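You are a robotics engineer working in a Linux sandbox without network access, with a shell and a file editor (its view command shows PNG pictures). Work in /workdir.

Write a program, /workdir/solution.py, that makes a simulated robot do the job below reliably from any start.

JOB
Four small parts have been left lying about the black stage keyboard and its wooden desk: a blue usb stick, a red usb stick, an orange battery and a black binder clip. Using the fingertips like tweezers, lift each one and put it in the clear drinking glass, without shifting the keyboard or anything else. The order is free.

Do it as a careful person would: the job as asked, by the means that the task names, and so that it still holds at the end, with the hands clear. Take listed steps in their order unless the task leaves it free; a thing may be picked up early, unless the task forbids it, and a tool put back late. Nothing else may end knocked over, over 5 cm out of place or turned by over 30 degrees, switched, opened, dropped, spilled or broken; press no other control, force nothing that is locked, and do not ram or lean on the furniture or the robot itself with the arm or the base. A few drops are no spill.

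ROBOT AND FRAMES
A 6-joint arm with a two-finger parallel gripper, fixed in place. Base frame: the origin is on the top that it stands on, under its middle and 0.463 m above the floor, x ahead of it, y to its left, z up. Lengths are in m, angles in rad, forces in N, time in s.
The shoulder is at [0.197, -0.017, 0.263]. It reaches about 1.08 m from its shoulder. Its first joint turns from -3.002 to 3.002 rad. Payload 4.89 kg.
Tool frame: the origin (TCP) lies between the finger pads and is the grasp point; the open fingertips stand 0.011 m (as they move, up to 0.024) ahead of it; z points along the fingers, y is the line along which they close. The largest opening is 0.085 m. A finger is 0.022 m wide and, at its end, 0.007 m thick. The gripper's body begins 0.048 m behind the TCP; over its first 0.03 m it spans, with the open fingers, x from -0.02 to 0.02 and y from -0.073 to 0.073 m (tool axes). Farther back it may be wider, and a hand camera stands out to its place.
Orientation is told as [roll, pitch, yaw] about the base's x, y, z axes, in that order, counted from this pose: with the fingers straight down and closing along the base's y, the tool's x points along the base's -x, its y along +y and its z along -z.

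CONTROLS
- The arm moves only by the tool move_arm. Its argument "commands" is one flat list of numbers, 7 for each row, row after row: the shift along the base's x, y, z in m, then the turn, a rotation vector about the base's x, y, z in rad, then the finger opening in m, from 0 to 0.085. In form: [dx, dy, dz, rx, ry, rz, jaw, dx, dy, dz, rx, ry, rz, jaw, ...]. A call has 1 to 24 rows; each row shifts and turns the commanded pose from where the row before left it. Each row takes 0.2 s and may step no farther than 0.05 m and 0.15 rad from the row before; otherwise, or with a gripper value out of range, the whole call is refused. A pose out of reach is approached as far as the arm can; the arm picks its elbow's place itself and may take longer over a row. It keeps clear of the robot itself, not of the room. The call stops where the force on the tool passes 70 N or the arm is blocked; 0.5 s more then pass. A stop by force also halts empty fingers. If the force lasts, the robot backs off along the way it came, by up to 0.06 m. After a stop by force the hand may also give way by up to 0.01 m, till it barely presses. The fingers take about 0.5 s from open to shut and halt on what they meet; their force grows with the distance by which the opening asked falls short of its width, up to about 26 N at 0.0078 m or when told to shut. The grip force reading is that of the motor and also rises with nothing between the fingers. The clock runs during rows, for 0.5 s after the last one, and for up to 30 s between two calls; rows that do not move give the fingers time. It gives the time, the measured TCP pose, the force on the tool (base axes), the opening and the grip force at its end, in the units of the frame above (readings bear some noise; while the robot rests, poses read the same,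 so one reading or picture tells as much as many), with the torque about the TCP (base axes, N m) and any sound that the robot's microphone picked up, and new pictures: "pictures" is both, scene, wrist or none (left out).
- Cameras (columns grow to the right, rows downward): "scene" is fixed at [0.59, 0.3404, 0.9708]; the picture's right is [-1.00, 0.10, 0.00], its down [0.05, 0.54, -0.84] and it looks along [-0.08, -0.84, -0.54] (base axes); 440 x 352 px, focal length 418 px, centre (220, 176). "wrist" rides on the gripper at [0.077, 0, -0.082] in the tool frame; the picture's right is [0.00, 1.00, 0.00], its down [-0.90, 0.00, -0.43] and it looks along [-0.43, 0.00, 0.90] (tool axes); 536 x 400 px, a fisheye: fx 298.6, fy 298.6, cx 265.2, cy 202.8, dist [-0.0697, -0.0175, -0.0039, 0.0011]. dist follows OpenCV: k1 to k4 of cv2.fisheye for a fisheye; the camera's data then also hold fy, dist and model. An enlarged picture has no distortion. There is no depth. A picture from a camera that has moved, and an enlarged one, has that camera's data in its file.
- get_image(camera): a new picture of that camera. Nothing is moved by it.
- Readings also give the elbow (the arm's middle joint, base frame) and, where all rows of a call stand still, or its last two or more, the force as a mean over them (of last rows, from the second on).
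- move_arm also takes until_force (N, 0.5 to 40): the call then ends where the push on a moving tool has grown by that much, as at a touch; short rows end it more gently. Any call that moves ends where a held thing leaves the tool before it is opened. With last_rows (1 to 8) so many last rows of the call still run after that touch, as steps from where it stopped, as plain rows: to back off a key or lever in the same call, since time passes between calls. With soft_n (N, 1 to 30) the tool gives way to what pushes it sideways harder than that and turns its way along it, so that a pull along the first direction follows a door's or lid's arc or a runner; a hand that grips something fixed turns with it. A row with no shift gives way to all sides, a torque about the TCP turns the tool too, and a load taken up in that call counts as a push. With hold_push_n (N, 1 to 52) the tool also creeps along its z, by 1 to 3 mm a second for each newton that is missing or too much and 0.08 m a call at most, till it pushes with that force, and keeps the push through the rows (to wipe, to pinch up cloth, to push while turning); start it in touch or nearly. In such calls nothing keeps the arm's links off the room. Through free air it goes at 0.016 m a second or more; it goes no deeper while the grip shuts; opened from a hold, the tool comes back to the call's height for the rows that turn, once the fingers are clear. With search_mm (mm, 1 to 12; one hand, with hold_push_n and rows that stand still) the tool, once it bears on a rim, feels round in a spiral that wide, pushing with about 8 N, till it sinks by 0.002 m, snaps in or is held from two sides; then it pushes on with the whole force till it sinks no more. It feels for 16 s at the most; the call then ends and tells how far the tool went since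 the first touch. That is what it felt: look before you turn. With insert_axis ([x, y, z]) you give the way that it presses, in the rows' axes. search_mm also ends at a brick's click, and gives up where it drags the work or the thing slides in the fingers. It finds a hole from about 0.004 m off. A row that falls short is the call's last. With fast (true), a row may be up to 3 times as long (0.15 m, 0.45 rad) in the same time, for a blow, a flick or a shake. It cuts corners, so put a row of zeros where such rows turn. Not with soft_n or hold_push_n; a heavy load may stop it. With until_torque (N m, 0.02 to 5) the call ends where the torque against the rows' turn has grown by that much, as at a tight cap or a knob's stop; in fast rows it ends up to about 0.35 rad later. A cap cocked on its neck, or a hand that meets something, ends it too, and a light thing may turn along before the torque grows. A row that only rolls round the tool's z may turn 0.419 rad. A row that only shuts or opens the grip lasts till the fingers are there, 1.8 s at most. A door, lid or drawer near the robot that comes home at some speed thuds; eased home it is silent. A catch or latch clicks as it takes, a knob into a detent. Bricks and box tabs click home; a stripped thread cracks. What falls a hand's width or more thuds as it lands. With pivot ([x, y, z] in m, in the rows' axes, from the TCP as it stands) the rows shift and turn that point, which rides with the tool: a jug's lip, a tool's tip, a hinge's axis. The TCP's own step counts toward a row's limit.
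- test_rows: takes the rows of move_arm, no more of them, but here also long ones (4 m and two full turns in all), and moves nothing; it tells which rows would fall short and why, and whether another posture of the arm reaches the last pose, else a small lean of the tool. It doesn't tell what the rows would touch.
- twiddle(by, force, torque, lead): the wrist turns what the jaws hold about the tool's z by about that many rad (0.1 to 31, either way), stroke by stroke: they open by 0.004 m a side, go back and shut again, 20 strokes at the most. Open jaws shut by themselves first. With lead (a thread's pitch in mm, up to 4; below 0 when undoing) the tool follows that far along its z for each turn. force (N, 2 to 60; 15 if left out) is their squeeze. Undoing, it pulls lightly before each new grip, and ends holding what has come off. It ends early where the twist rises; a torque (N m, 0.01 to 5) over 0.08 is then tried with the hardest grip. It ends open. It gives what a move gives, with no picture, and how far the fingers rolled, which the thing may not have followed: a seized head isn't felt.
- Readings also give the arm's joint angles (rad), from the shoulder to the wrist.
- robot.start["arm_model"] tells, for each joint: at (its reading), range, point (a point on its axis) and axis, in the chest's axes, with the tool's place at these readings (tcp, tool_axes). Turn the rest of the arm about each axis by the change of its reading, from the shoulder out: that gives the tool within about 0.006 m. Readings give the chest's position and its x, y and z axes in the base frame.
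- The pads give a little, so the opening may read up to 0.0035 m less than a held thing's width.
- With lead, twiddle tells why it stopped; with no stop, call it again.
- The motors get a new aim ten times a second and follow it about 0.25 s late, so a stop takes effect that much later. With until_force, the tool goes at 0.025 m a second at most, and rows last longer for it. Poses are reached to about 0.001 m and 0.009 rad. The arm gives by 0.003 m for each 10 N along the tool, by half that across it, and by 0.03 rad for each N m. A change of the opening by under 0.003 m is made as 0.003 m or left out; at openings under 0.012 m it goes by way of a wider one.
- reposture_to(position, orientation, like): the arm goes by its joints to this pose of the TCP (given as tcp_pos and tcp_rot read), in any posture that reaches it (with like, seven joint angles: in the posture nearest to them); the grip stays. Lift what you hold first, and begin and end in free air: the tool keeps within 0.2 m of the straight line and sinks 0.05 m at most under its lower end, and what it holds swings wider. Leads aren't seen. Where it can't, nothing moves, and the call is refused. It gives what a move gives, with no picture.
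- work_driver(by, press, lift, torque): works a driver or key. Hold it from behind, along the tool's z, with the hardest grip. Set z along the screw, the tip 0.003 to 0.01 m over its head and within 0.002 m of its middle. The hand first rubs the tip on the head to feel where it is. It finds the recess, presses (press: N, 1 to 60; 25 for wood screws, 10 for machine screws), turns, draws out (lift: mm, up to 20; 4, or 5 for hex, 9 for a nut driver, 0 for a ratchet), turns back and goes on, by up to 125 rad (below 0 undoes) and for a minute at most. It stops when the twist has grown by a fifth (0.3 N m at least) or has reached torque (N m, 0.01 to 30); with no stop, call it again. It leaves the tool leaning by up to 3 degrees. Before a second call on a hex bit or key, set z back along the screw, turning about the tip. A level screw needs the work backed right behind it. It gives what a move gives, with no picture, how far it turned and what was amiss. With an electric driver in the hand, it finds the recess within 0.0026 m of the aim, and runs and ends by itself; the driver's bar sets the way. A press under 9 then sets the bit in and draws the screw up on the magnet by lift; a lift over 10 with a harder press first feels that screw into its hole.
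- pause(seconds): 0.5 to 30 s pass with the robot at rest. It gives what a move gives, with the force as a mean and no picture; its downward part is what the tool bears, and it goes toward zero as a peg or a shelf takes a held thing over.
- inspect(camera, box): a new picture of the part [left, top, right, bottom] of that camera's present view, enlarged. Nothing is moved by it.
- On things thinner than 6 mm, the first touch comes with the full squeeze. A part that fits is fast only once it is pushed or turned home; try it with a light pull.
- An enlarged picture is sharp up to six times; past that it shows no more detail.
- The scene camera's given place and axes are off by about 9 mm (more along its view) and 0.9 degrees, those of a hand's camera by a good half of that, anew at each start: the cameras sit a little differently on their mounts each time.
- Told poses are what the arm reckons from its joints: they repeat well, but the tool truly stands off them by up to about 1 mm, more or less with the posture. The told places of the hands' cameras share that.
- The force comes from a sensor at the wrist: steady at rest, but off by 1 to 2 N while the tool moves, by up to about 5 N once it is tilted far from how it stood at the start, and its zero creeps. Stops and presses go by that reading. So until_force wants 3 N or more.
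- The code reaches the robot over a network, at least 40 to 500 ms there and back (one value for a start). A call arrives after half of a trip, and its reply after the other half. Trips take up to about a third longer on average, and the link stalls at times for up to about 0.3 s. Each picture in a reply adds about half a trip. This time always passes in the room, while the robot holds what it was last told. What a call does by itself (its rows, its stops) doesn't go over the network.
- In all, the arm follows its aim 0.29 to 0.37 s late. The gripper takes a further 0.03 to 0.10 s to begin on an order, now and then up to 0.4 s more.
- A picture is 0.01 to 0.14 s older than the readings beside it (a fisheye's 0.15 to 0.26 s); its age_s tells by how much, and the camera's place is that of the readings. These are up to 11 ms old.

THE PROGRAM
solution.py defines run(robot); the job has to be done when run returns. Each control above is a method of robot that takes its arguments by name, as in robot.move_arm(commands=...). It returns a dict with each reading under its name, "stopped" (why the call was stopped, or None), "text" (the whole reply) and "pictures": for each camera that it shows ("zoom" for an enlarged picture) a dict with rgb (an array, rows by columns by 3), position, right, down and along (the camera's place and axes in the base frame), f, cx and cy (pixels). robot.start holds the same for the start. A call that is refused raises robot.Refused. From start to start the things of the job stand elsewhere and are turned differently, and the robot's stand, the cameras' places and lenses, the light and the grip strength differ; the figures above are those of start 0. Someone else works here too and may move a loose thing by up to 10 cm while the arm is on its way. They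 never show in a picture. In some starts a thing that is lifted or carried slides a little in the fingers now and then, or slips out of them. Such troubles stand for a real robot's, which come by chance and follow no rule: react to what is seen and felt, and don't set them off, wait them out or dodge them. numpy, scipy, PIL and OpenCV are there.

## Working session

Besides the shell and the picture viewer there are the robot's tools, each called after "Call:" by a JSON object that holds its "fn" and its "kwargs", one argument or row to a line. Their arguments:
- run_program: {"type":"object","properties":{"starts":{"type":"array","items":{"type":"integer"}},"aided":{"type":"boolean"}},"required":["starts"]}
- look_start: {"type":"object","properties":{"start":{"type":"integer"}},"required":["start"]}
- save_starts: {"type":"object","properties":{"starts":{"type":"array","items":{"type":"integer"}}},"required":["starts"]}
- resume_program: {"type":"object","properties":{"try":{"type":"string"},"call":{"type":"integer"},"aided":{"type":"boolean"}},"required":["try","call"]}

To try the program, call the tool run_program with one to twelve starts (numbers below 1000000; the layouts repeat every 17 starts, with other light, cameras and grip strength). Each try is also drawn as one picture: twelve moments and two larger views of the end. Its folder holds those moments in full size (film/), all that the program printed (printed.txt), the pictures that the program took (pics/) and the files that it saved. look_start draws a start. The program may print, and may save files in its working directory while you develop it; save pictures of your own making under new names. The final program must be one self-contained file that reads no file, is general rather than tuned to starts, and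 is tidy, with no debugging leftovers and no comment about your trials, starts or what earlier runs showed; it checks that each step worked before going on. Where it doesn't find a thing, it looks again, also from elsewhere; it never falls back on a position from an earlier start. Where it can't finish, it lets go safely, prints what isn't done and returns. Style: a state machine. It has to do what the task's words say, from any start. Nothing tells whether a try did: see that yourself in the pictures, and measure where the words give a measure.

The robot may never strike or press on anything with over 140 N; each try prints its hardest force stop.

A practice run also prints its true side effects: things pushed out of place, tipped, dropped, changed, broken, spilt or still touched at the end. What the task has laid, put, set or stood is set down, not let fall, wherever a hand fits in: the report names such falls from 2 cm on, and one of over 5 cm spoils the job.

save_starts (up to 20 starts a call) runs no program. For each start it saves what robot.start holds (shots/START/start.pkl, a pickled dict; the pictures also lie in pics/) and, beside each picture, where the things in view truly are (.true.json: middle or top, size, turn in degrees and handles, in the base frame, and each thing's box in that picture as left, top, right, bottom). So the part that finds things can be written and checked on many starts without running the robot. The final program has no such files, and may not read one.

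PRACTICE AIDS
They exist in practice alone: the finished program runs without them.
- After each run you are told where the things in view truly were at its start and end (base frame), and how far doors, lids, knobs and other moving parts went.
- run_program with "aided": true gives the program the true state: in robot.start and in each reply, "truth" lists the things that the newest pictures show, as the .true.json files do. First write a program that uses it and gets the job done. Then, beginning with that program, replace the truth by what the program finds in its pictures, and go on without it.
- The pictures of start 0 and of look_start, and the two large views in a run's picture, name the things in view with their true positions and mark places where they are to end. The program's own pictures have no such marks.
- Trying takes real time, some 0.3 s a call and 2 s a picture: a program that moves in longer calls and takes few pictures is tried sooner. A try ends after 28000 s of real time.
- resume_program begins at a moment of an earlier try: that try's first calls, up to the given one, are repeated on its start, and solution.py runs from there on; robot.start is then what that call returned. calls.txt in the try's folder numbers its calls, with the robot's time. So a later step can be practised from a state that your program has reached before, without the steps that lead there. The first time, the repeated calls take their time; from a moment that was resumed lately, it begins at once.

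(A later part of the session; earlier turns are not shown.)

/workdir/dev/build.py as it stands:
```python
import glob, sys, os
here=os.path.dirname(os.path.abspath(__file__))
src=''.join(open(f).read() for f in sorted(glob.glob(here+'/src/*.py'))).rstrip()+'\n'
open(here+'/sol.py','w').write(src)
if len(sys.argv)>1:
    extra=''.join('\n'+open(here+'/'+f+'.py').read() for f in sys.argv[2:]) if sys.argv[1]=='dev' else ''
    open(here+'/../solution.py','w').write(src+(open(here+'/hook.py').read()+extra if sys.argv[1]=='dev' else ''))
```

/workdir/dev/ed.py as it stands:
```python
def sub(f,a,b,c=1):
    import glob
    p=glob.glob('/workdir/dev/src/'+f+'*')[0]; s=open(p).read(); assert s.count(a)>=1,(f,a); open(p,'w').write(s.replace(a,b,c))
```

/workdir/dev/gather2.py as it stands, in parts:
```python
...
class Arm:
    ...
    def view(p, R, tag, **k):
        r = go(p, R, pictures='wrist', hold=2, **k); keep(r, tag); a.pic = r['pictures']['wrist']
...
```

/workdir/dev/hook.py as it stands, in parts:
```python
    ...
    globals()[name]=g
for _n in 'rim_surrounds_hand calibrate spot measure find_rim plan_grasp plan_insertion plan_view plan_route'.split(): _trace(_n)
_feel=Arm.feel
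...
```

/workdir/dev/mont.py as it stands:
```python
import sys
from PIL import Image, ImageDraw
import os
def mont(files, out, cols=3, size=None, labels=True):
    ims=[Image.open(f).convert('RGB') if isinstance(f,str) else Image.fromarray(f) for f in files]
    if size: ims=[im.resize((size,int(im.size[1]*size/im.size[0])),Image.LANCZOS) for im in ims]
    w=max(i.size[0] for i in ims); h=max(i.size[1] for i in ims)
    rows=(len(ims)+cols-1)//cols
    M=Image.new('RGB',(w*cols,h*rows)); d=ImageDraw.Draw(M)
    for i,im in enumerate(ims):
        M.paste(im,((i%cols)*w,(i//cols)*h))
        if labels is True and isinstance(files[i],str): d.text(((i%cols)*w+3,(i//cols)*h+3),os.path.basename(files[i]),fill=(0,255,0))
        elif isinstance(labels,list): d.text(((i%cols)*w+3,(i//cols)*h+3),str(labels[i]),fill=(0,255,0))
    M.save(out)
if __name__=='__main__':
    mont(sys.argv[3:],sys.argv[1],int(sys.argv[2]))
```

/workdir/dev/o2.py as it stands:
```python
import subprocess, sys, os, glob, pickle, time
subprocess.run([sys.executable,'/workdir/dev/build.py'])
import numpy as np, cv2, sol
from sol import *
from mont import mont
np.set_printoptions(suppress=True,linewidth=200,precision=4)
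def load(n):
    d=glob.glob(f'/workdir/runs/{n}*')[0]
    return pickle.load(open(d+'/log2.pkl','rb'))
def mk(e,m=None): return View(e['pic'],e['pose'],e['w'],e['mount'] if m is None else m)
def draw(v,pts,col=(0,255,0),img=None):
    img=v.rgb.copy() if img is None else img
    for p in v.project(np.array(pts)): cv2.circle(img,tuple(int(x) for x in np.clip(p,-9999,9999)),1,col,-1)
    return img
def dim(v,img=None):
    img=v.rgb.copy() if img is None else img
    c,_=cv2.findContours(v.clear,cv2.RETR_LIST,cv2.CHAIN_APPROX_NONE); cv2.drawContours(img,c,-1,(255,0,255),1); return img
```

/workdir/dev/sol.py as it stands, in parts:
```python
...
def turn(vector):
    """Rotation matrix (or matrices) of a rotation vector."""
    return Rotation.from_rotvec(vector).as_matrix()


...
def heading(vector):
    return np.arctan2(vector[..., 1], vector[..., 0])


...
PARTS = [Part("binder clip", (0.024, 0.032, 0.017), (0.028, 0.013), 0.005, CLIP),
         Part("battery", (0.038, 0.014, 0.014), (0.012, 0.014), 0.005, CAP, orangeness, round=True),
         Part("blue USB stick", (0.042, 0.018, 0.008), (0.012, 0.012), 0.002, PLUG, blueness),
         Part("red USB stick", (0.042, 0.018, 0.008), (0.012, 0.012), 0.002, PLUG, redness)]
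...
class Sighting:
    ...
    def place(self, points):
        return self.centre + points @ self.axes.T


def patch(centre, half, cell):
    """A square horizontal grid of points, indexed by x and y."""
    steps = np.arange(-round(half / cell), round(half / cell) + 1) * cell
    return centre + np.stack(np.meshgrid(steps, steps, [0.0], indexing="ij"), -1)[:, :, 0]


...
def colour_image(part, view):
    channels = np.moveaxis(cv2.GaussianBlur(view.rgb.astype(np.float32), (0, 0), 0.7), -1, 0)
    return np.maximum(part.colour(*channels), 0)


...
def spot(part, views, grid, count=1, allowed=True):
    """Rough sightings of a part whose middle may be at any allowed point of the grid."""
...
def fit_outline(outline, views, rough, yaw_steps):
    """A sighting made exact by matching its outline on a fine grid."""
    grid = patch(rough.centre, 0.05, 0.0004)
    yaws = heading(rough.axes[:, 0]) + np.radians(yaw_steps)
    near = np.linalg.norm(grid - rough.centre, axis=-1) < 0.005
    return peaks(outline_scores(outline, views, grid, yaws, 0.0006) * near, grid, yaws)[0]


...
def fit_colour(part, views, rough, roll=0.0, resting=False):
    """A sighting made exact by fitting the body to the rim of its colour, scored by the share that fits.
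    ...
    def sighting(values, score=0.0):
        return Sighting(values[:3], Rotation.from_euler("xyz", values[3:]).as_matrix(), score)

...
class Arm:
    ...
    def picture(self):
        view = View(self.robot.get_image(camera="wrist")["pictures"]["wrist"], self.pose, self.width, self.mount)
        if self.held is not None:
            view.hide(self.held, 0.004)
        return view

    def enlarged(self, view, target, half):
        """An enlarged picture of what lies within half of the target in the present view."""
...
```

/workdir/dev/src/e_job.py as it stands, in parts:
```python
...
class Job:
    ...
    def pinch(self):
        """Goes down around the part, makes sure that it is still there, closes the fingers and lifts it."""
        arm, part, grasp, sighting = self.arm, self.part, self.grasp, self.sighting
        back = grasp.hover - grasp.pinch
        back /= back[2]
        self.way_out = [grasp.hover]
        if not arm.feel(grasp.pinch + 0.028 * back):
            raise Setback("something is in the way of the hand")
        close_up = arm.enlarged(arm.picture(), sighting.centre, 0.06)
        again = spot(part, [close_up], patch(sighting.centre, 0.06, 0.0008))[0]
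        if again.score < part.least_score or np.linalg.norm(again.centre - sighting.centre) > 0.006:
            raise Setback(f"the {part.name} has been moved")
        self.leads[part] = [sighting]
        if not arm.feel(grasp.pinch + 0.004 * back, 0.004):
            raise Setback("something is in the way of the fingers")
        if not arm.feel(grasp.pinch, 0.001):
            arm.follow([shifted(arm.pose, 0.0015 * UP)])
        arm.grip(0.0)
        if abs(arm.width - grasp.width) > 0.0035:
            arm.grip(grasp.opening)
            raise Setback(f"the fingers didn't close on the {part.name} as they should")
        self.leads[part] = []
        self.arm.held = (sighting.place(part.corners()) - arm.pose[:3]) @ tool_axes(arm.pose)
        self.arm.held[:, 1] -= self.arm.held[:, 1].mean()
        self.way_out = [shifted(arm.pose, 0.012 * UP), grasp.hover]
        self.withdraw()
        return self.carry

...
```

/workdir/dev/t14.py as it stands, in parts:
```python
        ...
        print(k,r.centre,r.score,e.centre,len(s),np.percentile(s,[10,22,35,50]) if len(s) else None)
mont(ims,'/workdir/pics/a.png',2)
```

Call:
{"fn": "run_program", "kwargs": {
  "starts": [7],
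  "aided": true
}}

```text
start 7: the program ran to its end; ended at 401 s after 177 calls; force stops 0; side effects: none; picture: runs/014_start7/film.png
truly, at the start (base frame, m): usb stick middle [0.673, -0.346, 0.419], turned 135.0 degrees; drinking glass middle [0.454, -0.468, 0.345], turned -98.0 degrees; usb stick middle [0.79, -0.264, 0.401], turned 131.0 degrees; rechargeable battery middle [0.438, -0.721, 0.309], turned 135.0 degrees; binder clip middle [0.329, -0.582, 0.31], turned 55.0 degrees
truly, at the end (base frame, m): usb stick middle [0.435, -0.467, 0.323], turned 168.0 degrees; drinking glass middle [0.454, -0.468, 0.345], turned -98.0 degrees; usb stick middle [0.454, -0.462, 0.338], turned 146.0 degrees; rechargeable battery middle [0.458, -0.454, 0.326], turned 145.0 degrees; binder clip middle [0.449, -0.466, 0.318], turned 65.0 degrees; keyboard power switch middle [0.605, -0.363, 0.424], turned to 11.0 degrees (shut -11.0, open 11.0); channel seven treble knob middle [0.617, -0.566, 0.559], turned to 135.0 degrees (shut 0.0, open 270.0); channel seven bass knob middle [0.638, -0.547, 0.552], turned to 195.0 degrees (shut 0.0, open 270.0); channel seven pan knob middle [0.658, -0.528, 0.544], turned to 135.0 degrees (shut 0.0, open 270.0); channel six treble knob middle [0.636, -0.587, 0.559], turned to 165.0 degrees (shut 0.0, open 270.0); channel six bass knob middle [0.656, -0.568, 0.552], turned to 225.0 degrees (shut 0.0, open 270.0); channel six pan knob middle [0.677, -0.549, 0.544], turned to 135.0 degrees (shut 0.0, open 270.0); channel six fader middle [0.694, -0.532, 0.536], slid to 0.06 (shut 0.0, open 0.06); channel five treble knob middle [0.654, -0.607, 0.559], turned to 195.0 degrees (shut 0.0, open 270.0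); channel five bass knob middle [0.675, -0.588, 0.552], turned to 135.0 degrees (shut 0.0, open 270.0); channel five pan knob middle [0.695, -0.569, 0.544], turned to 135.0 degrees (shut 0.0, open 270.0)
truly, parts that move: channel seven treble knob turns from 0 (shut) to 270 (open) degrees: 135 at the start, 135 to 135 on the way, 135 at the end; channel seven bass knob turns from 0 (shut) to 270 (open) degrees: 195 at the start, 195 to 195 on the way, 195 at the end; channel six treble knob turns from 0 (shut) to 270 (open) degrees: 165 at the start, 165 to 165 on the way, 165 at the end; channel seven pan knob turns from 0 (shut) to 270 (open) degrees: 135 at the start, 135 to 135 on the way, 135 at the end; channel six bass knob turns from 0 (shut) to 270 (open) degrees: 225 at the start, 225 to 225 on the way, 225 at the end; keyboard power switch turns from -11 (shut) to 11 (open) degrees: 11 at the start, 11 to 11 on the way, 11 at the end; channel five treble knob turns from 0 (shut) to 270 (open) degrees: 195 at the start, 195 to 195 on the way, 195 at the end; channel six pan knob turns from 0 (shut) to 270 (open) degrees: 135 at the start, 135 to 135 on the way, 135 at the end
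pinch: the blue USB stick has been moved
pinch: the blue USB stick has been moved
All four parts are in the glass.
```

```bash
cd /workdir/runs/014_start7; grep -n -A75 "== aim blue" trace.txt | grep -v plan_route | sed -n 1,75p | cut -c1-230; sed -n 37p ../013_start7/trace.txt
```

```text
81:[224.6 c90 r258] == aim blue USB stick [ 0.393  -0.4196  0.4358 -0.1726 -0.176  -3.7493] w 0.0179
82-[224.6 c90 r258]    plan_grasp  pinch [ 0.6797 -0.3387  0.4483 -0.2075  0.1869 -2.3038] aside [-0.045  -0.05    0.0193] 0.0s
83-[231.1 c92 r265]    find_rim [39] None 0.2s
84-[235.1 c95 r270]    find_rim [41] None 0.2s
85-[235.1 c96 r272]    spot [40] ([ 0.6739 -0.3452  0.4244] [ 0.  0. 48.] 0.38) 0.1s
86-[235.1 c96 r272]    spot [42] ([ 0.6763 -0.3436  0.4244] [ 0.  0. 48.] 0.31) 0.1s
87-[235.1 c96 r272]    measure [40, 42] ([ 0.6737 -0.3453  0.42  ] [   0.7   -7.6 -135.1] 1.00) 0.5s
88-[235.1 c96 r272]    plan_grasp  pinch [ 0.6766 -0.342   0.4428 -0.2008  0.1831 -2.358 ] aside [-0.0479 -0.0475  0.0188] 0.0s
89-[239.5 c97 r274]    truth [('usb stick', [0.673, -0.346, 0.419], 135.0, 97), ('drinking ', [0.454, -0.468, 0.345], -98.0, 0), ('usb stick', [0.79, -0.264, 0.401], 131.0, 90)]
90-[239.5 c97 r274] == pinch blue USB stick [ 0.6864 -0.3315  0.4931 -0.1988  0.1858 -2.3548] w 0.032
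91-[242.1 c98 r276]    feel True err mm [-0.2 -0.3 -0.4 -4.1 -0.5  2.2] z 0.4704 F [0.4, 0.5, 0.8]
92-[242.1 c100 r279]    spot [44] ([ 0.6793 -0.3421  0.42  ] [ 0.  0. 72.] 0.21) 0.1s
93-[242.1 c100 r279]    EXC Setback('the blue USB stick has been moved')
94-[242.1 c100 r279] == recover blue USB stick [ 0.6817 -0.3365  0.4704 -0.2049  0.1826 -2.3558] w 0.032
95-[245.5 c101 r281] == choose blue USB stick [ 0.686  -0.3315  0.4926 -0.1971  0.1891 -2.3639] w 0.032
96-[245.5 c101 r281]    truth [('usb stick', [0.673, -0.346, 0.419], 135.0, 97), ('drinking ', [0.454, -0.468, 0.345], -98.0, 0), ('usb stick', [0.79, -0.264, 0.401], 131.0, 90)]
97-[245.5 c101 r281] == search blue USB stick [ 0.686  -0.3315  0.4926 -0.1971  0.1891 -2.3639] w 0.032
98-[245.5 c101 r281]    plan_view  [ 0.5762 -0.3481  0.6215 -0.     -0.25   -3.0799] 0.0s
99-[248.9 c104 r287]    plan_view  [ 0.56   -0.2623  0.5938 -0.3536 -0.3536 -3.4237] 0.0s
100-[253.3 c107 r294]    find_rim [45, 47] [ 0.4542 -0.4666  0.3866] 0.4s
101-[253.3 c107 r294]    spot [46, 48] ([ 0.6737 -0.3453  0.4244] [ 0.  0. 48.] 0.23) ([ 0.8397 -0.3773  0.3924] [ 0.  0. 60.] 0.06) ([ 0.7717 -0.3093  0.4004] [ 0.  0. 72.] 0.05) 0.1s
102:[253.3 c107 r294] == aim blue USB stick [ 0.5591 -0.2626  0.5937 -0.3558 -0.3549 -3.423 ] w 0.0853
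103-[253.3 c107 r294]    plan_grasp  pinch [ 0.6795 -0.3389  0.4483 -0.2075  0.1869 -2.3038] aside [-0.045  -0.05    0.0193] 0.0s
104-[260.1 c109 r302]    find_rim [49] None 0.2s
105-[263.9 c112 r306]    find_rim [51] None 0.3s
106-[263.9 c113 r308]    spot [50] ([ 0.6737 -0.3453  0.4244] [ 0.  0. 48.] 0.38) 0.1s
107-[263.9 c113 r308]    spot [52] ([ 0.6753 -0.3429  0.4244] [ 0.  0. 48.] 0.30) 0.1s
108-[263.9 c113 r308]    measure [50, 52] ([ 0.6734 -0.3454  0.4199] [   0.2   -7.3 -134.7] 1.00) 0.5s
109-[263.9 c113 r308]    plan_grasp  pinch [ 0.6764 -0.3423  0.4427 -0.1924  0.1848 -2.3515] aside [-0.0475 -0.0479  0.0185] 0.0s
110-[268.4 c114 r310]    truth [('usb stick', [0.673, -0.346, 0.419], 135.0, 97), ('drinking ', [0.454, -0.468, 0.345], -98.0, 0), ('usb stick', [0.79, -0.264, 0.401], 131.0, 90)]
111-[268.4 c114 r310] == pinch blue USB stick [ 0.6856 -0.3333  0.4929 -0.1873  0.1833 -2.3566] w 0.0325
112-[271.0 c115 r313]    feel True err mm [ 0.3  0.6  0.3 -1.9  2.7  5.8] z 0.471 F [0.1, 0.2, 0.8]
113-[271.0 c117 r316]    spot [54] ([ 0.6798 -0.3422  0.4199] [ 0.  0. 72.] 0.21) 0.1s
114-[271.0 c117 r316]    EXC Setback('the blue USB stick has been moved')
115-[271.0 c117 r316] == recover blue USB stick [ 0.682  -0.3361  0.471  -0.1943  0.1875 -2.3457] w 0.0325
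116-[274.5 c118 r318] == choose blue USB stick [ 0.6853 -0.3327  0.4925 -0.1956  0.1791 -2.3564] w 0.0325
117-[274.5 c118 r318]    truth [('usb stick', [0.673, -0.346, 0.419], 135.0, 97), ('drinking ', [0.454, -0.468, 0.345], -98.0, 0), ('usb stick', [0.79, -0.264, 0.401], 131.0, 90)]
118-[274.5 c118 r318] == search blue USB stick [ 0.6853 -0.3327  0.4925 -0.1956  0.1791 -2.3564] w 0.0325
119-[274.5 c118 r318]    plan_view  [ 0.576  -0.3481  0.6215 -0.     -0.25   -3.0801] 0.0s
120-[277.9 c121 r324]    plan_view  [ 0.5597 -0.2624  0.5938 -0.3536 -0.3536 -3.4239] 0.0s
121-[282.1 c124 r329]    find_rim [55, 57] [ 0.4542 -0.4666  0.3866] 0.4s
122-[282.1 c124 r329]    spot [56, 58] ([ 0.6734 -0.3454  0.4244] [ 0.  0. 48.] 0.21) ([ 0.8414 -0.3754  0.3924] [ 0.  0. 60.] 0.06) ([ 0.7354 -0.3434  0.4004] [ 0.  0. 60.] 0.05) 0.1s
123:[282.1 c124 r329] == aim blue USB stick [ 0.5598 -0.2625  0.594  -0.3531 -0.3567 -3.4224] w 0.0853
124-[282.1 c124 r330]    plan_grasp  pinch [ 0.6793 -0.3389  0.4483 -0.2075  0.1869  0.8378] aside [-0.0008  0.0589  0.    ] 0.0s
125-[295.9 c128 r338]    find_rim [59] None 0.3s
126-[300.0 c131 r342]    find_rim [61] None 0.2s
127-[300.0 c132 r343]    spot [60] ([ 0.6718 -0.3446  0.4244] [ 0.  0. 48.] 0.31) 0.1s
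128-[300.0 c132 r343]    spot [62] ([ 0.6718 -0.3462  0.4244] [ 0.  0. 48.] 0.36) 0.1s
129-[300.0 c132 r344]    measure [60, 62] ([ 0.6725 -0.3451  0.4183] [   0.    -6.6 -135.5] 0.99) 0.4s
130-[300.0 c132 r344]    plan_grasp  pinch [ 0.6777 -0.3399  0.4416 -0.2762  0.2807  0.7769] aside [0.0016 0.0577 0.    ] 0.0s
131-[304.3 c133 r346]    truth [('usb stick', [0.673, -0.346, 0.419], 135.0, 97), ('drinking ', [0.454, -0.468, 0.345], -98.0, 0), ('usb stick', [0.79, -0.264, 0.401], 131.0, 90)]
132-[304.3 c133 r346] == pinch blue USB stick [ 0.6932 -0.3256  0.4916 -0.277   0.276   0.7824] w 0.0325
133-[306.9 c134 r349]    feel True err mm [-0.3  0.  -0.5  1.7 -2.2 -3.5] z 0.4691 F [0.3, 0.6, 1.0]
134-[306.9 c136 r352]    spot [64] ([ 0.6733 -0.3451  0.4183] [ 0.  0. 48.] 0.36) 0.1s
135-[311.6 c137 r355]    feel True err mm [-0.4  0.7  0.3 -0.9  6.4 -4.3] z 0.4459 F [0.7, 0.7, 1.5]
136-[314.3 c138 r358]    feel True err mm [ 0.3 -0.5 -0.1 -0.9 -0.6  3.1] z 0.4415 F [0.8, 0.7, 1.1]
137-[316.5 c139 r362]    grip 0.0 -> 0.0179 F 27.7 [0.7, 0.6, 1.2]
138-[318.9 c140 r365] == carry blue USB stick [ 0.6924 -0.3252  0.4913 -0.2771  0.2801  0.78  ] w 0.0179
139-[318.9 c140 r365]    plan_insertion  [ 0.4562 -0.4646  0.4415  0.      0.      0.78  ] [ 0.4562 -0.4646  0.3739  0.      0.      0.78  ] 0.2s
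141-[323.7 c142 r372]    find_rim [65] [ 0.452  -0.4669  0.3866] 0.2s
142-[326.6 c143 r375]    truth [('usb stick', [0.456, -0.464, 0.418], 135.0, 74), ('drinking ', [0.454, -0.468, 0.345], -98.0, 0), ('usb stick', [0.79, -0.264, 0.401], 131.0, 90)]
143-[326.6 c143 r375] == insert blue USB stick [ 0.4545 -0.4651  0.4417  0.      0.0028  0.775 ] w 0.0179
144-[334.0 c145 r384]    feel True err mm [ 0.8 -0.3  1.3  4.9 -5.   4. ] z 0.3752 F [-0.2, -0.1, 0.2]
145-[334.0 c146 r386]    rim_surrounds_hand  True 0.0s
146-[336.8 c147 r388]    grip 0.0219 -> 0.0221 F 0.0 [-0.2, 0.1, 0.5]
147-[339.4 c148 r390] == confirm blue USB stick [ 0.4536 -0.4645  0.4417  0.      0.0028  0.783 ] w 0.0221
148-[339.4 c148 r390]    plan_view  [ 0.5091 -0.4141  0.4352 -0.1768  0.1768  0.7172] 0.0s
149-[341.6 c150 r393]    find_rim [67] [ 0.4535 -0.4673  0.3866] 0.2s
150-[341.6 c151 r395]    spot [68] ([ 0.4352 -0.4653  0.3276] [ 0.  0. 84.] 0.18) 0.1s
151-[341.6 c151 r395] == tick_off blue USB stick [ 0.5091 -0.4144  0.4352 -0.1822  0.1702  0.7172] w 0.0221
152-[341.6 c151 r395] == choose blue USB stick [ 0.5091 -0.4144  0.4352 -0.1822  0.1702  0.7172] w 0.0221
153-[341.6 c151 r395] == aim red USB stick [ 0.5091 -0.4144  0.4352 -0.1822  0.1702  0.7172] w 0.0221
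154-[341.6 c151 r395]    plan_grasp  pinch [ 0.7892 -0.2617  0.4262  0.     -0.     -2.3038] aside [-0.0468 -0.052   0.    ] 0.0s
156-[351.5 c154 r403]    find_rim [69] None 0.2s
157-[355.2 c157 r408]    find_rim [71] None 0.2s
[136.3 c55 r165]    plan_route  [ 0.3824 -0.59    0.4307 -0.0281  0.0484 -0.603 ] [ 0.4362 -0.5609  0.4303 -0.0056  0.0168 -0.5605] 0.2s
```

```bash
cd /workdir/dev; python - <<'E'
from o2 import *
L=load('014_start7')['log']
ims=[]
for i in (40,42,44,64):
    v=mk(L[i]); ims+= [dim(v), (np.clip(colour_image(PARTS[2],v),0,0.6)/0.6*255).astype(np.uint8)[...,None].repeat(3,2)]
mont(ims,'/workdir/pics/a.png',4,size=400)
E
```

```text
(no output)
```

View /workdir/pics/a.png

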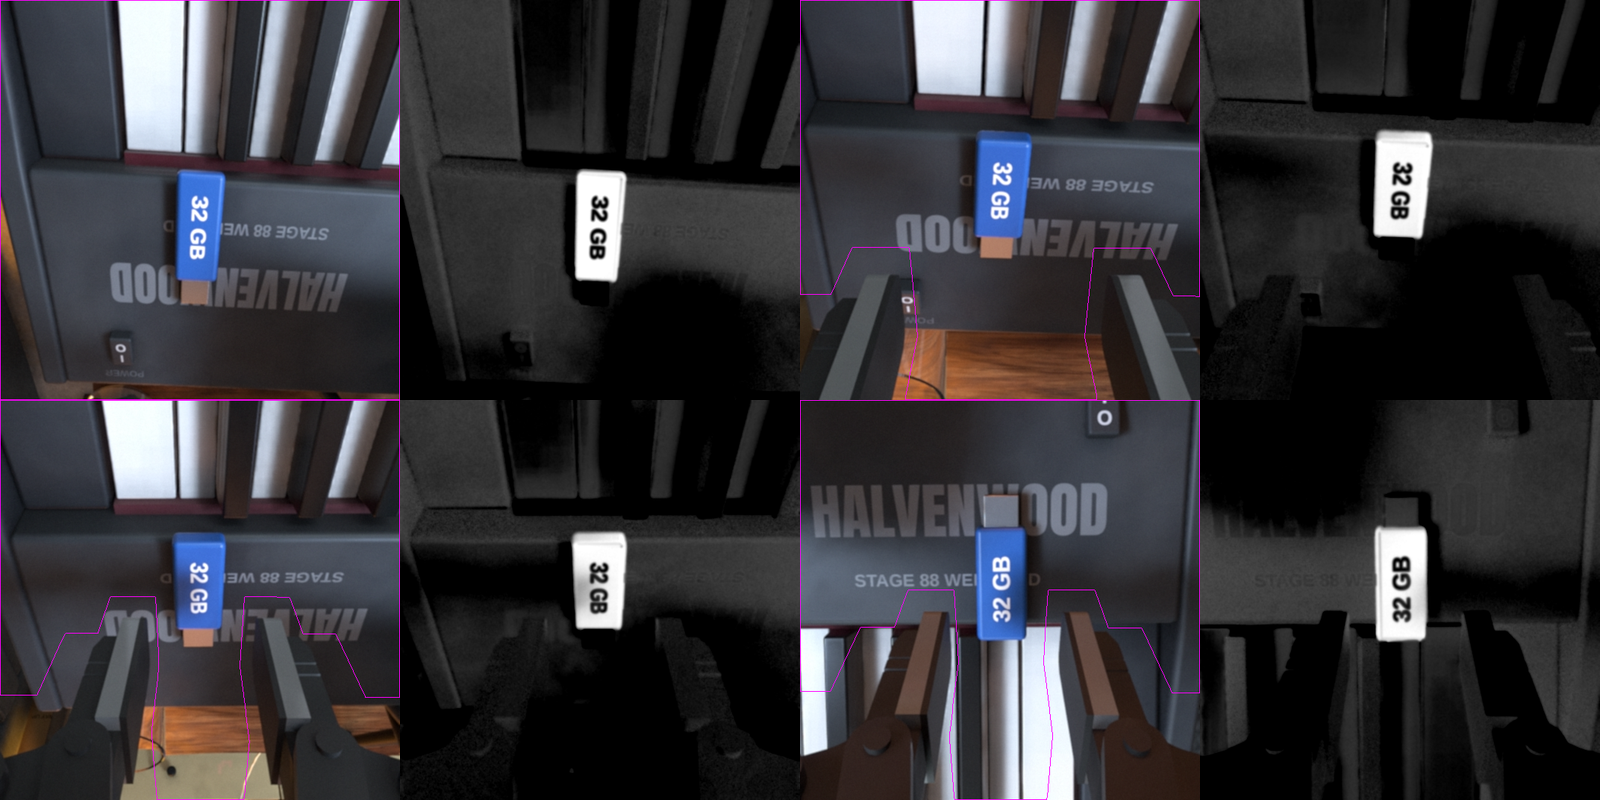

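```bash
cd /workdir/dev; grep -n -B6 -A3 "slipped" ../runs/010_start6/trace.txt | grep -v "plan_route" | cut -c1-200 | head -60; grep -l "left the" ../runs/*/trace.txt ../runs/*/printed.txt
```

```text
96-[195.1 c107 r207]    feel True err mm [-0.2  0.6  0.4 -1.4  1.4 -1.7] z 0.3272 F [0.0, -0.4, -0.2]
97-[196.8 c108 r208]    grip 0.0 -> 0.014 F 36.9 [-0.5, -0.1, -0.2]
98-[199.6 c109 r212] == carry battery [ 0.4375 -0.6531  0.429   0.0064  0.0006 -3.9372] w 0.014
99-[199.6 c109 r212]    plan_insertion  [ 0.5192 -0.4055  0.4309  0.06   -0.1039 -1.4781] [ 0.5223 -0.4037  0.3699  0.06   -0.1039 -1.4781] 0.2s
101-[199.6 c110 r216]    !! stopped in row 14: the held thing left the tool; the commanded pose is now the measured one
102:[203.7 c110 r216]    EXC Setback('the battery slipped out of the fingers')
103-[203.7 c110 r216] == recover battery [ 0.4344 -0.5484  0.4263 -0.0054 -0.0889 -2.386 ] w 0.0
104-[203.7 c110 r216] == choose battery [ 0.4344 -0.5484  0.4263 -0.0054 -0.0889 -2.386 ] w 0.0
105-[203.7 c110 r216] == search battery [ 0.4344 -0.5484  0.4263 -0.0054 -0.0889 -2.386 ] w 0.0
--
122-[233.2 c129 r246]    feel True err mm [ 0.5 -0.2  0.2  3.4 -2.9  5.9] z 0.327 F [-0.7, 0.5, 0.7]
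123-[235.0 c130 r248]    grip 0.0 -> 0.0144 F 36.8 [-0.5, 0.7, 1.2]
124-[237.8 c131 r251] == carry battery [ 0.3722 -0.5891  0.4295  0.0011 -0.0028  0.381 ] w 0.0144
125-[237.8 c131 r251]    plan_insertion  [ 0.5055 -0.3966  0.4325  0.06   -0.1039  0.0537] [ 0.5085 -0.3948  0.3739  0.06   -0.1039  0.0537] 0.2s
126-[237.8 c132 r255]    !! heard: thud
127-[237.8 c132 r255]    !! stopped in row 10: the held thing left the tool; the commanded pose is now the measured one
128:[240.4 c132 r255]    EXC Setback('the battery slipped out of the fingers')
129-[240.4 c132 r255] == recover battery [ 0.4712 -0.4466  0.4321  0.0385 -0.0755  0.1351] w 0.0
130-[240.4 c132 r255] == choose battery [ 0.4712 -0.4466  0.4321  0.0385 -0.0755  0.1351] w 0.0
131-[240.4 c132 r255] == aim blue USB stick [ 0.4712 -0.4466  0.4321  0.0385 -0.0755  0.1351] w 0.0
--
203-[344.0 c195 r369]    feel True err mm [-0.4 -0.2  0.3 -1.9  1.1 -2.9] z 0.3572 F [-0.3, 0.4, 0.4]
204-[344.0 c197 r371]    spot [88] ([ 0.4624 -0.4813  0.3121] [ 0.  0. 24.] 0.19) 0.1s
205-[347.0 c198 r372]    feel True err mm [-0.2 -0.4  0.2 -1.9  1.1 -2.9] z 0.3331 F [0.0, 0.3, 0.6]
206-[349.2 c199 r374]    feel True err mm [-0.1  0.9  0.3 -1.9  1.1 -2.9] z 0.3292 F [-0.1, -0.7, 0.5]
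207-[350.9 c200 r375]    grip 0.0 -> 0.0144 F 37.0 [-0.3, 0.5, 2.0]
208-[350.9 c201 r377]    !! stopped in row 7: the held thing left the tool; the commanded pose is now the measured one
209:[352.9 c201 r377]    EXC Setback('the battery slipped out of the fingers')
210-[352.9 c201 r377] == recover battery [ 0.438  -0.4791  0.4143  0.0238 -0.277   0.0927] w 0.0
211-[352.9 c201 r377] == choose battery [ 0.438  -0.4791  0.4143  0.0238 -0.277   0.0927] w 0.0
212-[352.9 c201 r377] == search battery [ 0.438  -0.4791  0.4143  0.0238 -0.277   0.0927] w 0.0
../runs/009_start6/trace.txt
../runs/010_start6/trace.txt
../runs/005_start8/printed.txt
```

```bash
cd /workdir/dev; grep -n -B5 "left the" ../runs/009_start6/trace.txt | grep -v "plan_route" | cut -c1-160 | head -30; grep -n -B3 -A1 "left the" ../runs/005_start8/printed.txt | cut -c1-200
python - <<'E'
from ed import sub
sub('c','''    return points[found], normals[found] / scale, ends[found], len(found)
''','''    return points[found], normals[found] / scale, ends[found], max(in_sight.sum(), len(found) / 2)
''')
sub('c','''    found = cv2.remap(view.clear, probes, None, cv2.INTER_NEAREST).all(1) & (fall.max(1) > 0.004)
''','''    in_sight = cv2.remap(view.clear, probes, None, cv2.INTER_NEAREST).all(1)
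    found = in_sight & (fall.max(1) > 0.004)
''')
sub('c','''def fit_colour(part, views, rough, roll=0.0, resting=False):''','''def fit_colour(part, views, rough, resting=False):''')
sub('c','''    A resting part is level at the rough height. Otherwise any print on a flat top face fixes the height:
    it has to coincide in the first and the last view.''','''    A resting part keeps the rough height and slope. Otherwise any print on a flat top face fixes the height:
    it has to coincide in the first and the last view.''')
sub('c','''    face = face[(np.abs(face[:, :2]) < np.array(part.body[:2]) / 2 - 0.004).all(1) & (roll == 0) & (not part.round)]
    start = values = np.r_[rough.centre, roll, 0.0, heading(rough.axes[:, 0])]
''','''    printed = rough.axes[2, 2] > 0.99 and not part.round
    face = face[(np.abs(face[:, :2]) < np.array(part.body[:2]) / 2 - 0.004).all(1) & printed]
    start = values = np.r_[rough.centre, Rotation.from_matrix(rough.axes).as_euler("xyz")]
''')
sub('c','''        exact = max([exact] + [fit_colour(part, views, start, roll) for roll in (-0.6, 0.6, np.pi / 2)],
                    key=lambda each: each.score)
''','''        rolled = [Sighting(crossing, start.axes @ turn([roll, 0.0, 0.0]), 0.0) for roll in (-0.6, 0.6, np.pi / 2)]
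        exact = max([exact] + [fit_colour(part, views, each) for each in rolled], key=lambda each: each.score)
''')
sub('c','''def find_rim(''','''def still_there(part, view, sighting):
    """Whether a close view shows the part where it was measured."""
    if part.colour:
        again = fit_colour(part, [view], sighting, resting=True)
    else:
        again = fit_outline(part.outline, [view], sighting, [0.0])
    return again.score > 0.35 and np.linalg.norm(again.centre - sighting.centre) < 0.004


def find_rim(''')
sub('c','(steepness > 0.5)','(steepness > 0.35)')
sub('e','''        close_up = arm.enlarged(arm.picture(), sighting.centre, 0.06)
        again = spot(part, [close_up], patch(sighting.centre, 0.06, 0.0008))[0]
        if again.score < part.least_score or np.linalg.norm(again.centre - sighting.centre) > 0.006:
''','''        if not still_there(part, arm.enlarged(arm.picture(), sighting.centre, 0.06), sighting):
''')
E
sed -i "s/'rim_surrounds_hand calibrate/'still_there rim_surrounds_hand calibrate/" hook.py
cat > t20.py <<'E'
# still_there on logged pinch close-ups: true place and displaced sightings
from o2 import *
import re
for run in sys.argv[1:]:
  for d in sorted(glob.glob(f'/workdir/runs/{run}*')):
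    if not os.path.exists(d+'/log2.pkl'): continue
    D=pickle.load(open(d+'/log2.pkl','rb')); L=D['log']; out=[]
    for i,e in enumerate(L):
        if e['tag'].startswith('pinch') and 'dist' not in e['pic']:
            part=[p for p in PARTS if p.name==e['tag'][6:]][0]
            vs=[mk(L[i-4]),mk(L[i-2])]
            tr=[l for l in open(d+'/trace.txt') if f'measure [{i-4}, {i-2}]' in l]
            if not tr: continue
            m=[float(x) for x in re.findall(r'[-\d.]+',tr[0].split('(')[1])]
            s=Sighting(np.array(m[:3]),Rotation.from_euler('xyz',m[3:6],degrees=True).as_matrix(),m[6])
            v=mk(e); r=[]
            for off in ((0,0,0),(0.008,0,0),(0,0.007,0),(0.0,0.03,0)):
                s2=Sighting(s.place(np.array(off)),s.axes,0)
                a=fit_colour(part,[v],s2,resting=True) if part.colour else fit_outline(part.outline,[v],s2,[0.0])
                r.append(f"{a.score:.2f}/{1000*np.linalg.norm(a.centre-s2.centre):.1f}")
            out.append(f"  {part.name[:3]} roll{m[3]:.0f} "+' '.join(r))
    print(os.path.basename(d)); print('\n'.join(out))
E
python t20.py 012 013_start7 013_start2 014
```

```text
721-[1301.5 c686 r1718]    find_rim [276] None 0.1s
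722-[1301.5 c686 r1718]    EXC Setback("the glass isn't around the fingers")
723-[1301.5 c686 r1718] == recover red USB stick [ 0.5196 -0.3956  0.3775  0.0011 -0.1205 -1.4703] w 0.018
724-[1303.7 c687 r1720] == set_down red USB stick [ 0.5167 -0.3955  0.4335  0.0011 -0.1205 -1.4703] w 0.018
726:[1303.7 c688 r1722]    !! stopped in row 2: the held thing left the tool; the commanded pose is now the measured one
1-MOVED glass 53.4 [0.432, -0.487, 0.345] -4.0 -> [0.52, -0.524, 0.345] -9.0 0 tcp [ 0.3857 -0.5419  0.4407]
2-   slid clip 65.7 [-0.0067  0.0001  0.0202] 3 w 0.032 42.5
3-  !! 104.0 heard: click, click
4:stopped 152.2 stopped in row 8: the held thing left the tool; the commande
5-  !! 152.2 heard: thud
6:  !! 152.2 stopped in row 8: the held thing left the tool; the commanded pose is now the measured one
7-   slid red 152.2 [0.0431 0.0492 0.1666] 88 w 0.0 34.8
012_start18
  bin roll0 0.79/0.6 0.46/4.8 0.57/4.9 0.09/4.9
  bat roll0 1.00/0.4 0.77/2.4 0.30/2.8 0.62/1.2
  blu roll-0 1.00/1.2 0.38/14.9 0.32/1.1 0.00/0.0
  red roll2 1.00/0.2 0.74/2.8 0.37/0.8 0.00/0.0
012_start20
  bin roll0 0.03/4.7 0.05/4.1 0.04/4.6 0.03/4.8
  bin roll0 0.48/2.0 0.17/4.8 0.13/4.0 0.07/2.5
  bat roll-0 1.00/0.2 0.77/2.2 0.36/2.6 0.59/1.1
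  blu roll0 1.00/1.0 0.62/1.6 0.35/0.9 0.34/20.4
  red roll-0 1.00/0.4 0.78/2.4 0.49/1.1 0.00/0.0
012_start22
  bin roll0 0.82/0.4 0.53/4.9 0.49/4.9 0.05/4.7
  bat roll-0 1.00/0.6 0.77/1.6 0.35/1.0 0.56/2.6
  blu roll0 1.00/0.3 0.63/2.8 0.35/0.8 0.00/0.0
  red roll-1 1.00/0.9 0.75/1.8 0.49/1.5 0.00/0.0
012_start8
  bin roll0 0.63/0.9 0.26/4.9 0.38/4.8 0.08/4.4
  bat roll-0 1.00/0.5 0.81/2.2 0.38/2.4 0.62/1.6
  blu roll-0 1.00/0.4 0.66/2.3 0.38/2.4 0.22/22.8
  red roll-0 1.00/0.4 0.75/2.2 0.35/0.5 0.00/0.0
013_start7
  bin roll0 0.81/0.4 0.59/4.9 0.49/4.9 0.10/3.2
  bat roll0 1.00/0.5 0.77/2.1 0.30/2.9 0.62/1.3
  blu roll0 1.00/0.7 1.00/9.7 0.30/1.6 0.00/0.0
  blu roll104 0.69/0.6 0.74/8.1 0.62/5.7 0.32/3.2
  blu roll93 1.00/0.9 0.64/8.4 0.91/6.1 0.20/5.3
  blu roll94 0.96/1.0 0.94/8.7 0.89/5.5 0.00/0.0
  red roll-0 1.00/0.7 0.75/2.2 0.47/1.6 0.00/0.0
  blu roll97 0.94/2.1 0.94/8.9 0.50/4.8 0.56/0.4
  blu roll92 0.97/0.3 0.97/7.9 0.87/6.8 0.09/4.1
013_start2
  bin roll0 0.56/1.1 0.19/4.0 0.26/4.8 0.13/2.4
  bat roll0 1.00/0.3 0.77/2.3 0.30/2.7 0.62/0.8
  bat roll0 1.00/0.2 0.75/0.7 1.00/7.2 0.00/0.0
  blu roll0 1.00/0.5 1.00/9.5 0.36/0.5 0.00/0.0
  red roll0 0.25/11.9 0.19/8.6 0.11/1.9 0.00/0.0
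  red roll-0 1.00/0.5 0.84/2.0 0.62/0.9 0.43/4.9
014_start7
  bin roll0 0.81/0.4 0.59/4.9 0.59/4.9 0.11/4.0
  bat roll0 1.00/0.2 0.77/1.9 0.34/2.6 0.60/1.0
  blu roll1 1.00/1.1 0.67/6.3 0.30/1.1 0.00/0.0
  blu roll0 1.00/1.4 0.67/4.9 0.32/1.3 0.00/0.0
  blu roll0 1.00/0.3 1.00/8.0 0.34/1.9 0.00/0.0
  red roll1 1.00/0.4 0.74/2.5 0.43/1.4 0.00/0.0
```

```bash
cd /workdir/dev; python - <<'E'
from ed import sub
sub('c','''        again = fit_colour(part, [view], sighting, resting=True)
    else:
        again = fit_outline(part.outline, [view], sighting, [0.0])
    return again.score > 0.35 and np.linalg.norm(again.centre - sighting.centre) < 0.004
''','''        again, share = fit_colour(part, [view], sighting, resting=True), 0.7
    else:
        again, share = fit_outline(part.outline, [view], sighting, [0.0]), 0.5
    return again.score > share * sighting.score and np.linalg.norm(again.centre - sighting.centre) < 0.004
''')
E
sed -i 's/self\.arm\.held = (sighting/arm.held = (sighting/; s/self\.arm\.held\[:, 1\] -= self\.arm\.held/arm.held[:, 1] -= arm.held/' src/e_job.py
python build.py dev
```

```text
(no output)
```

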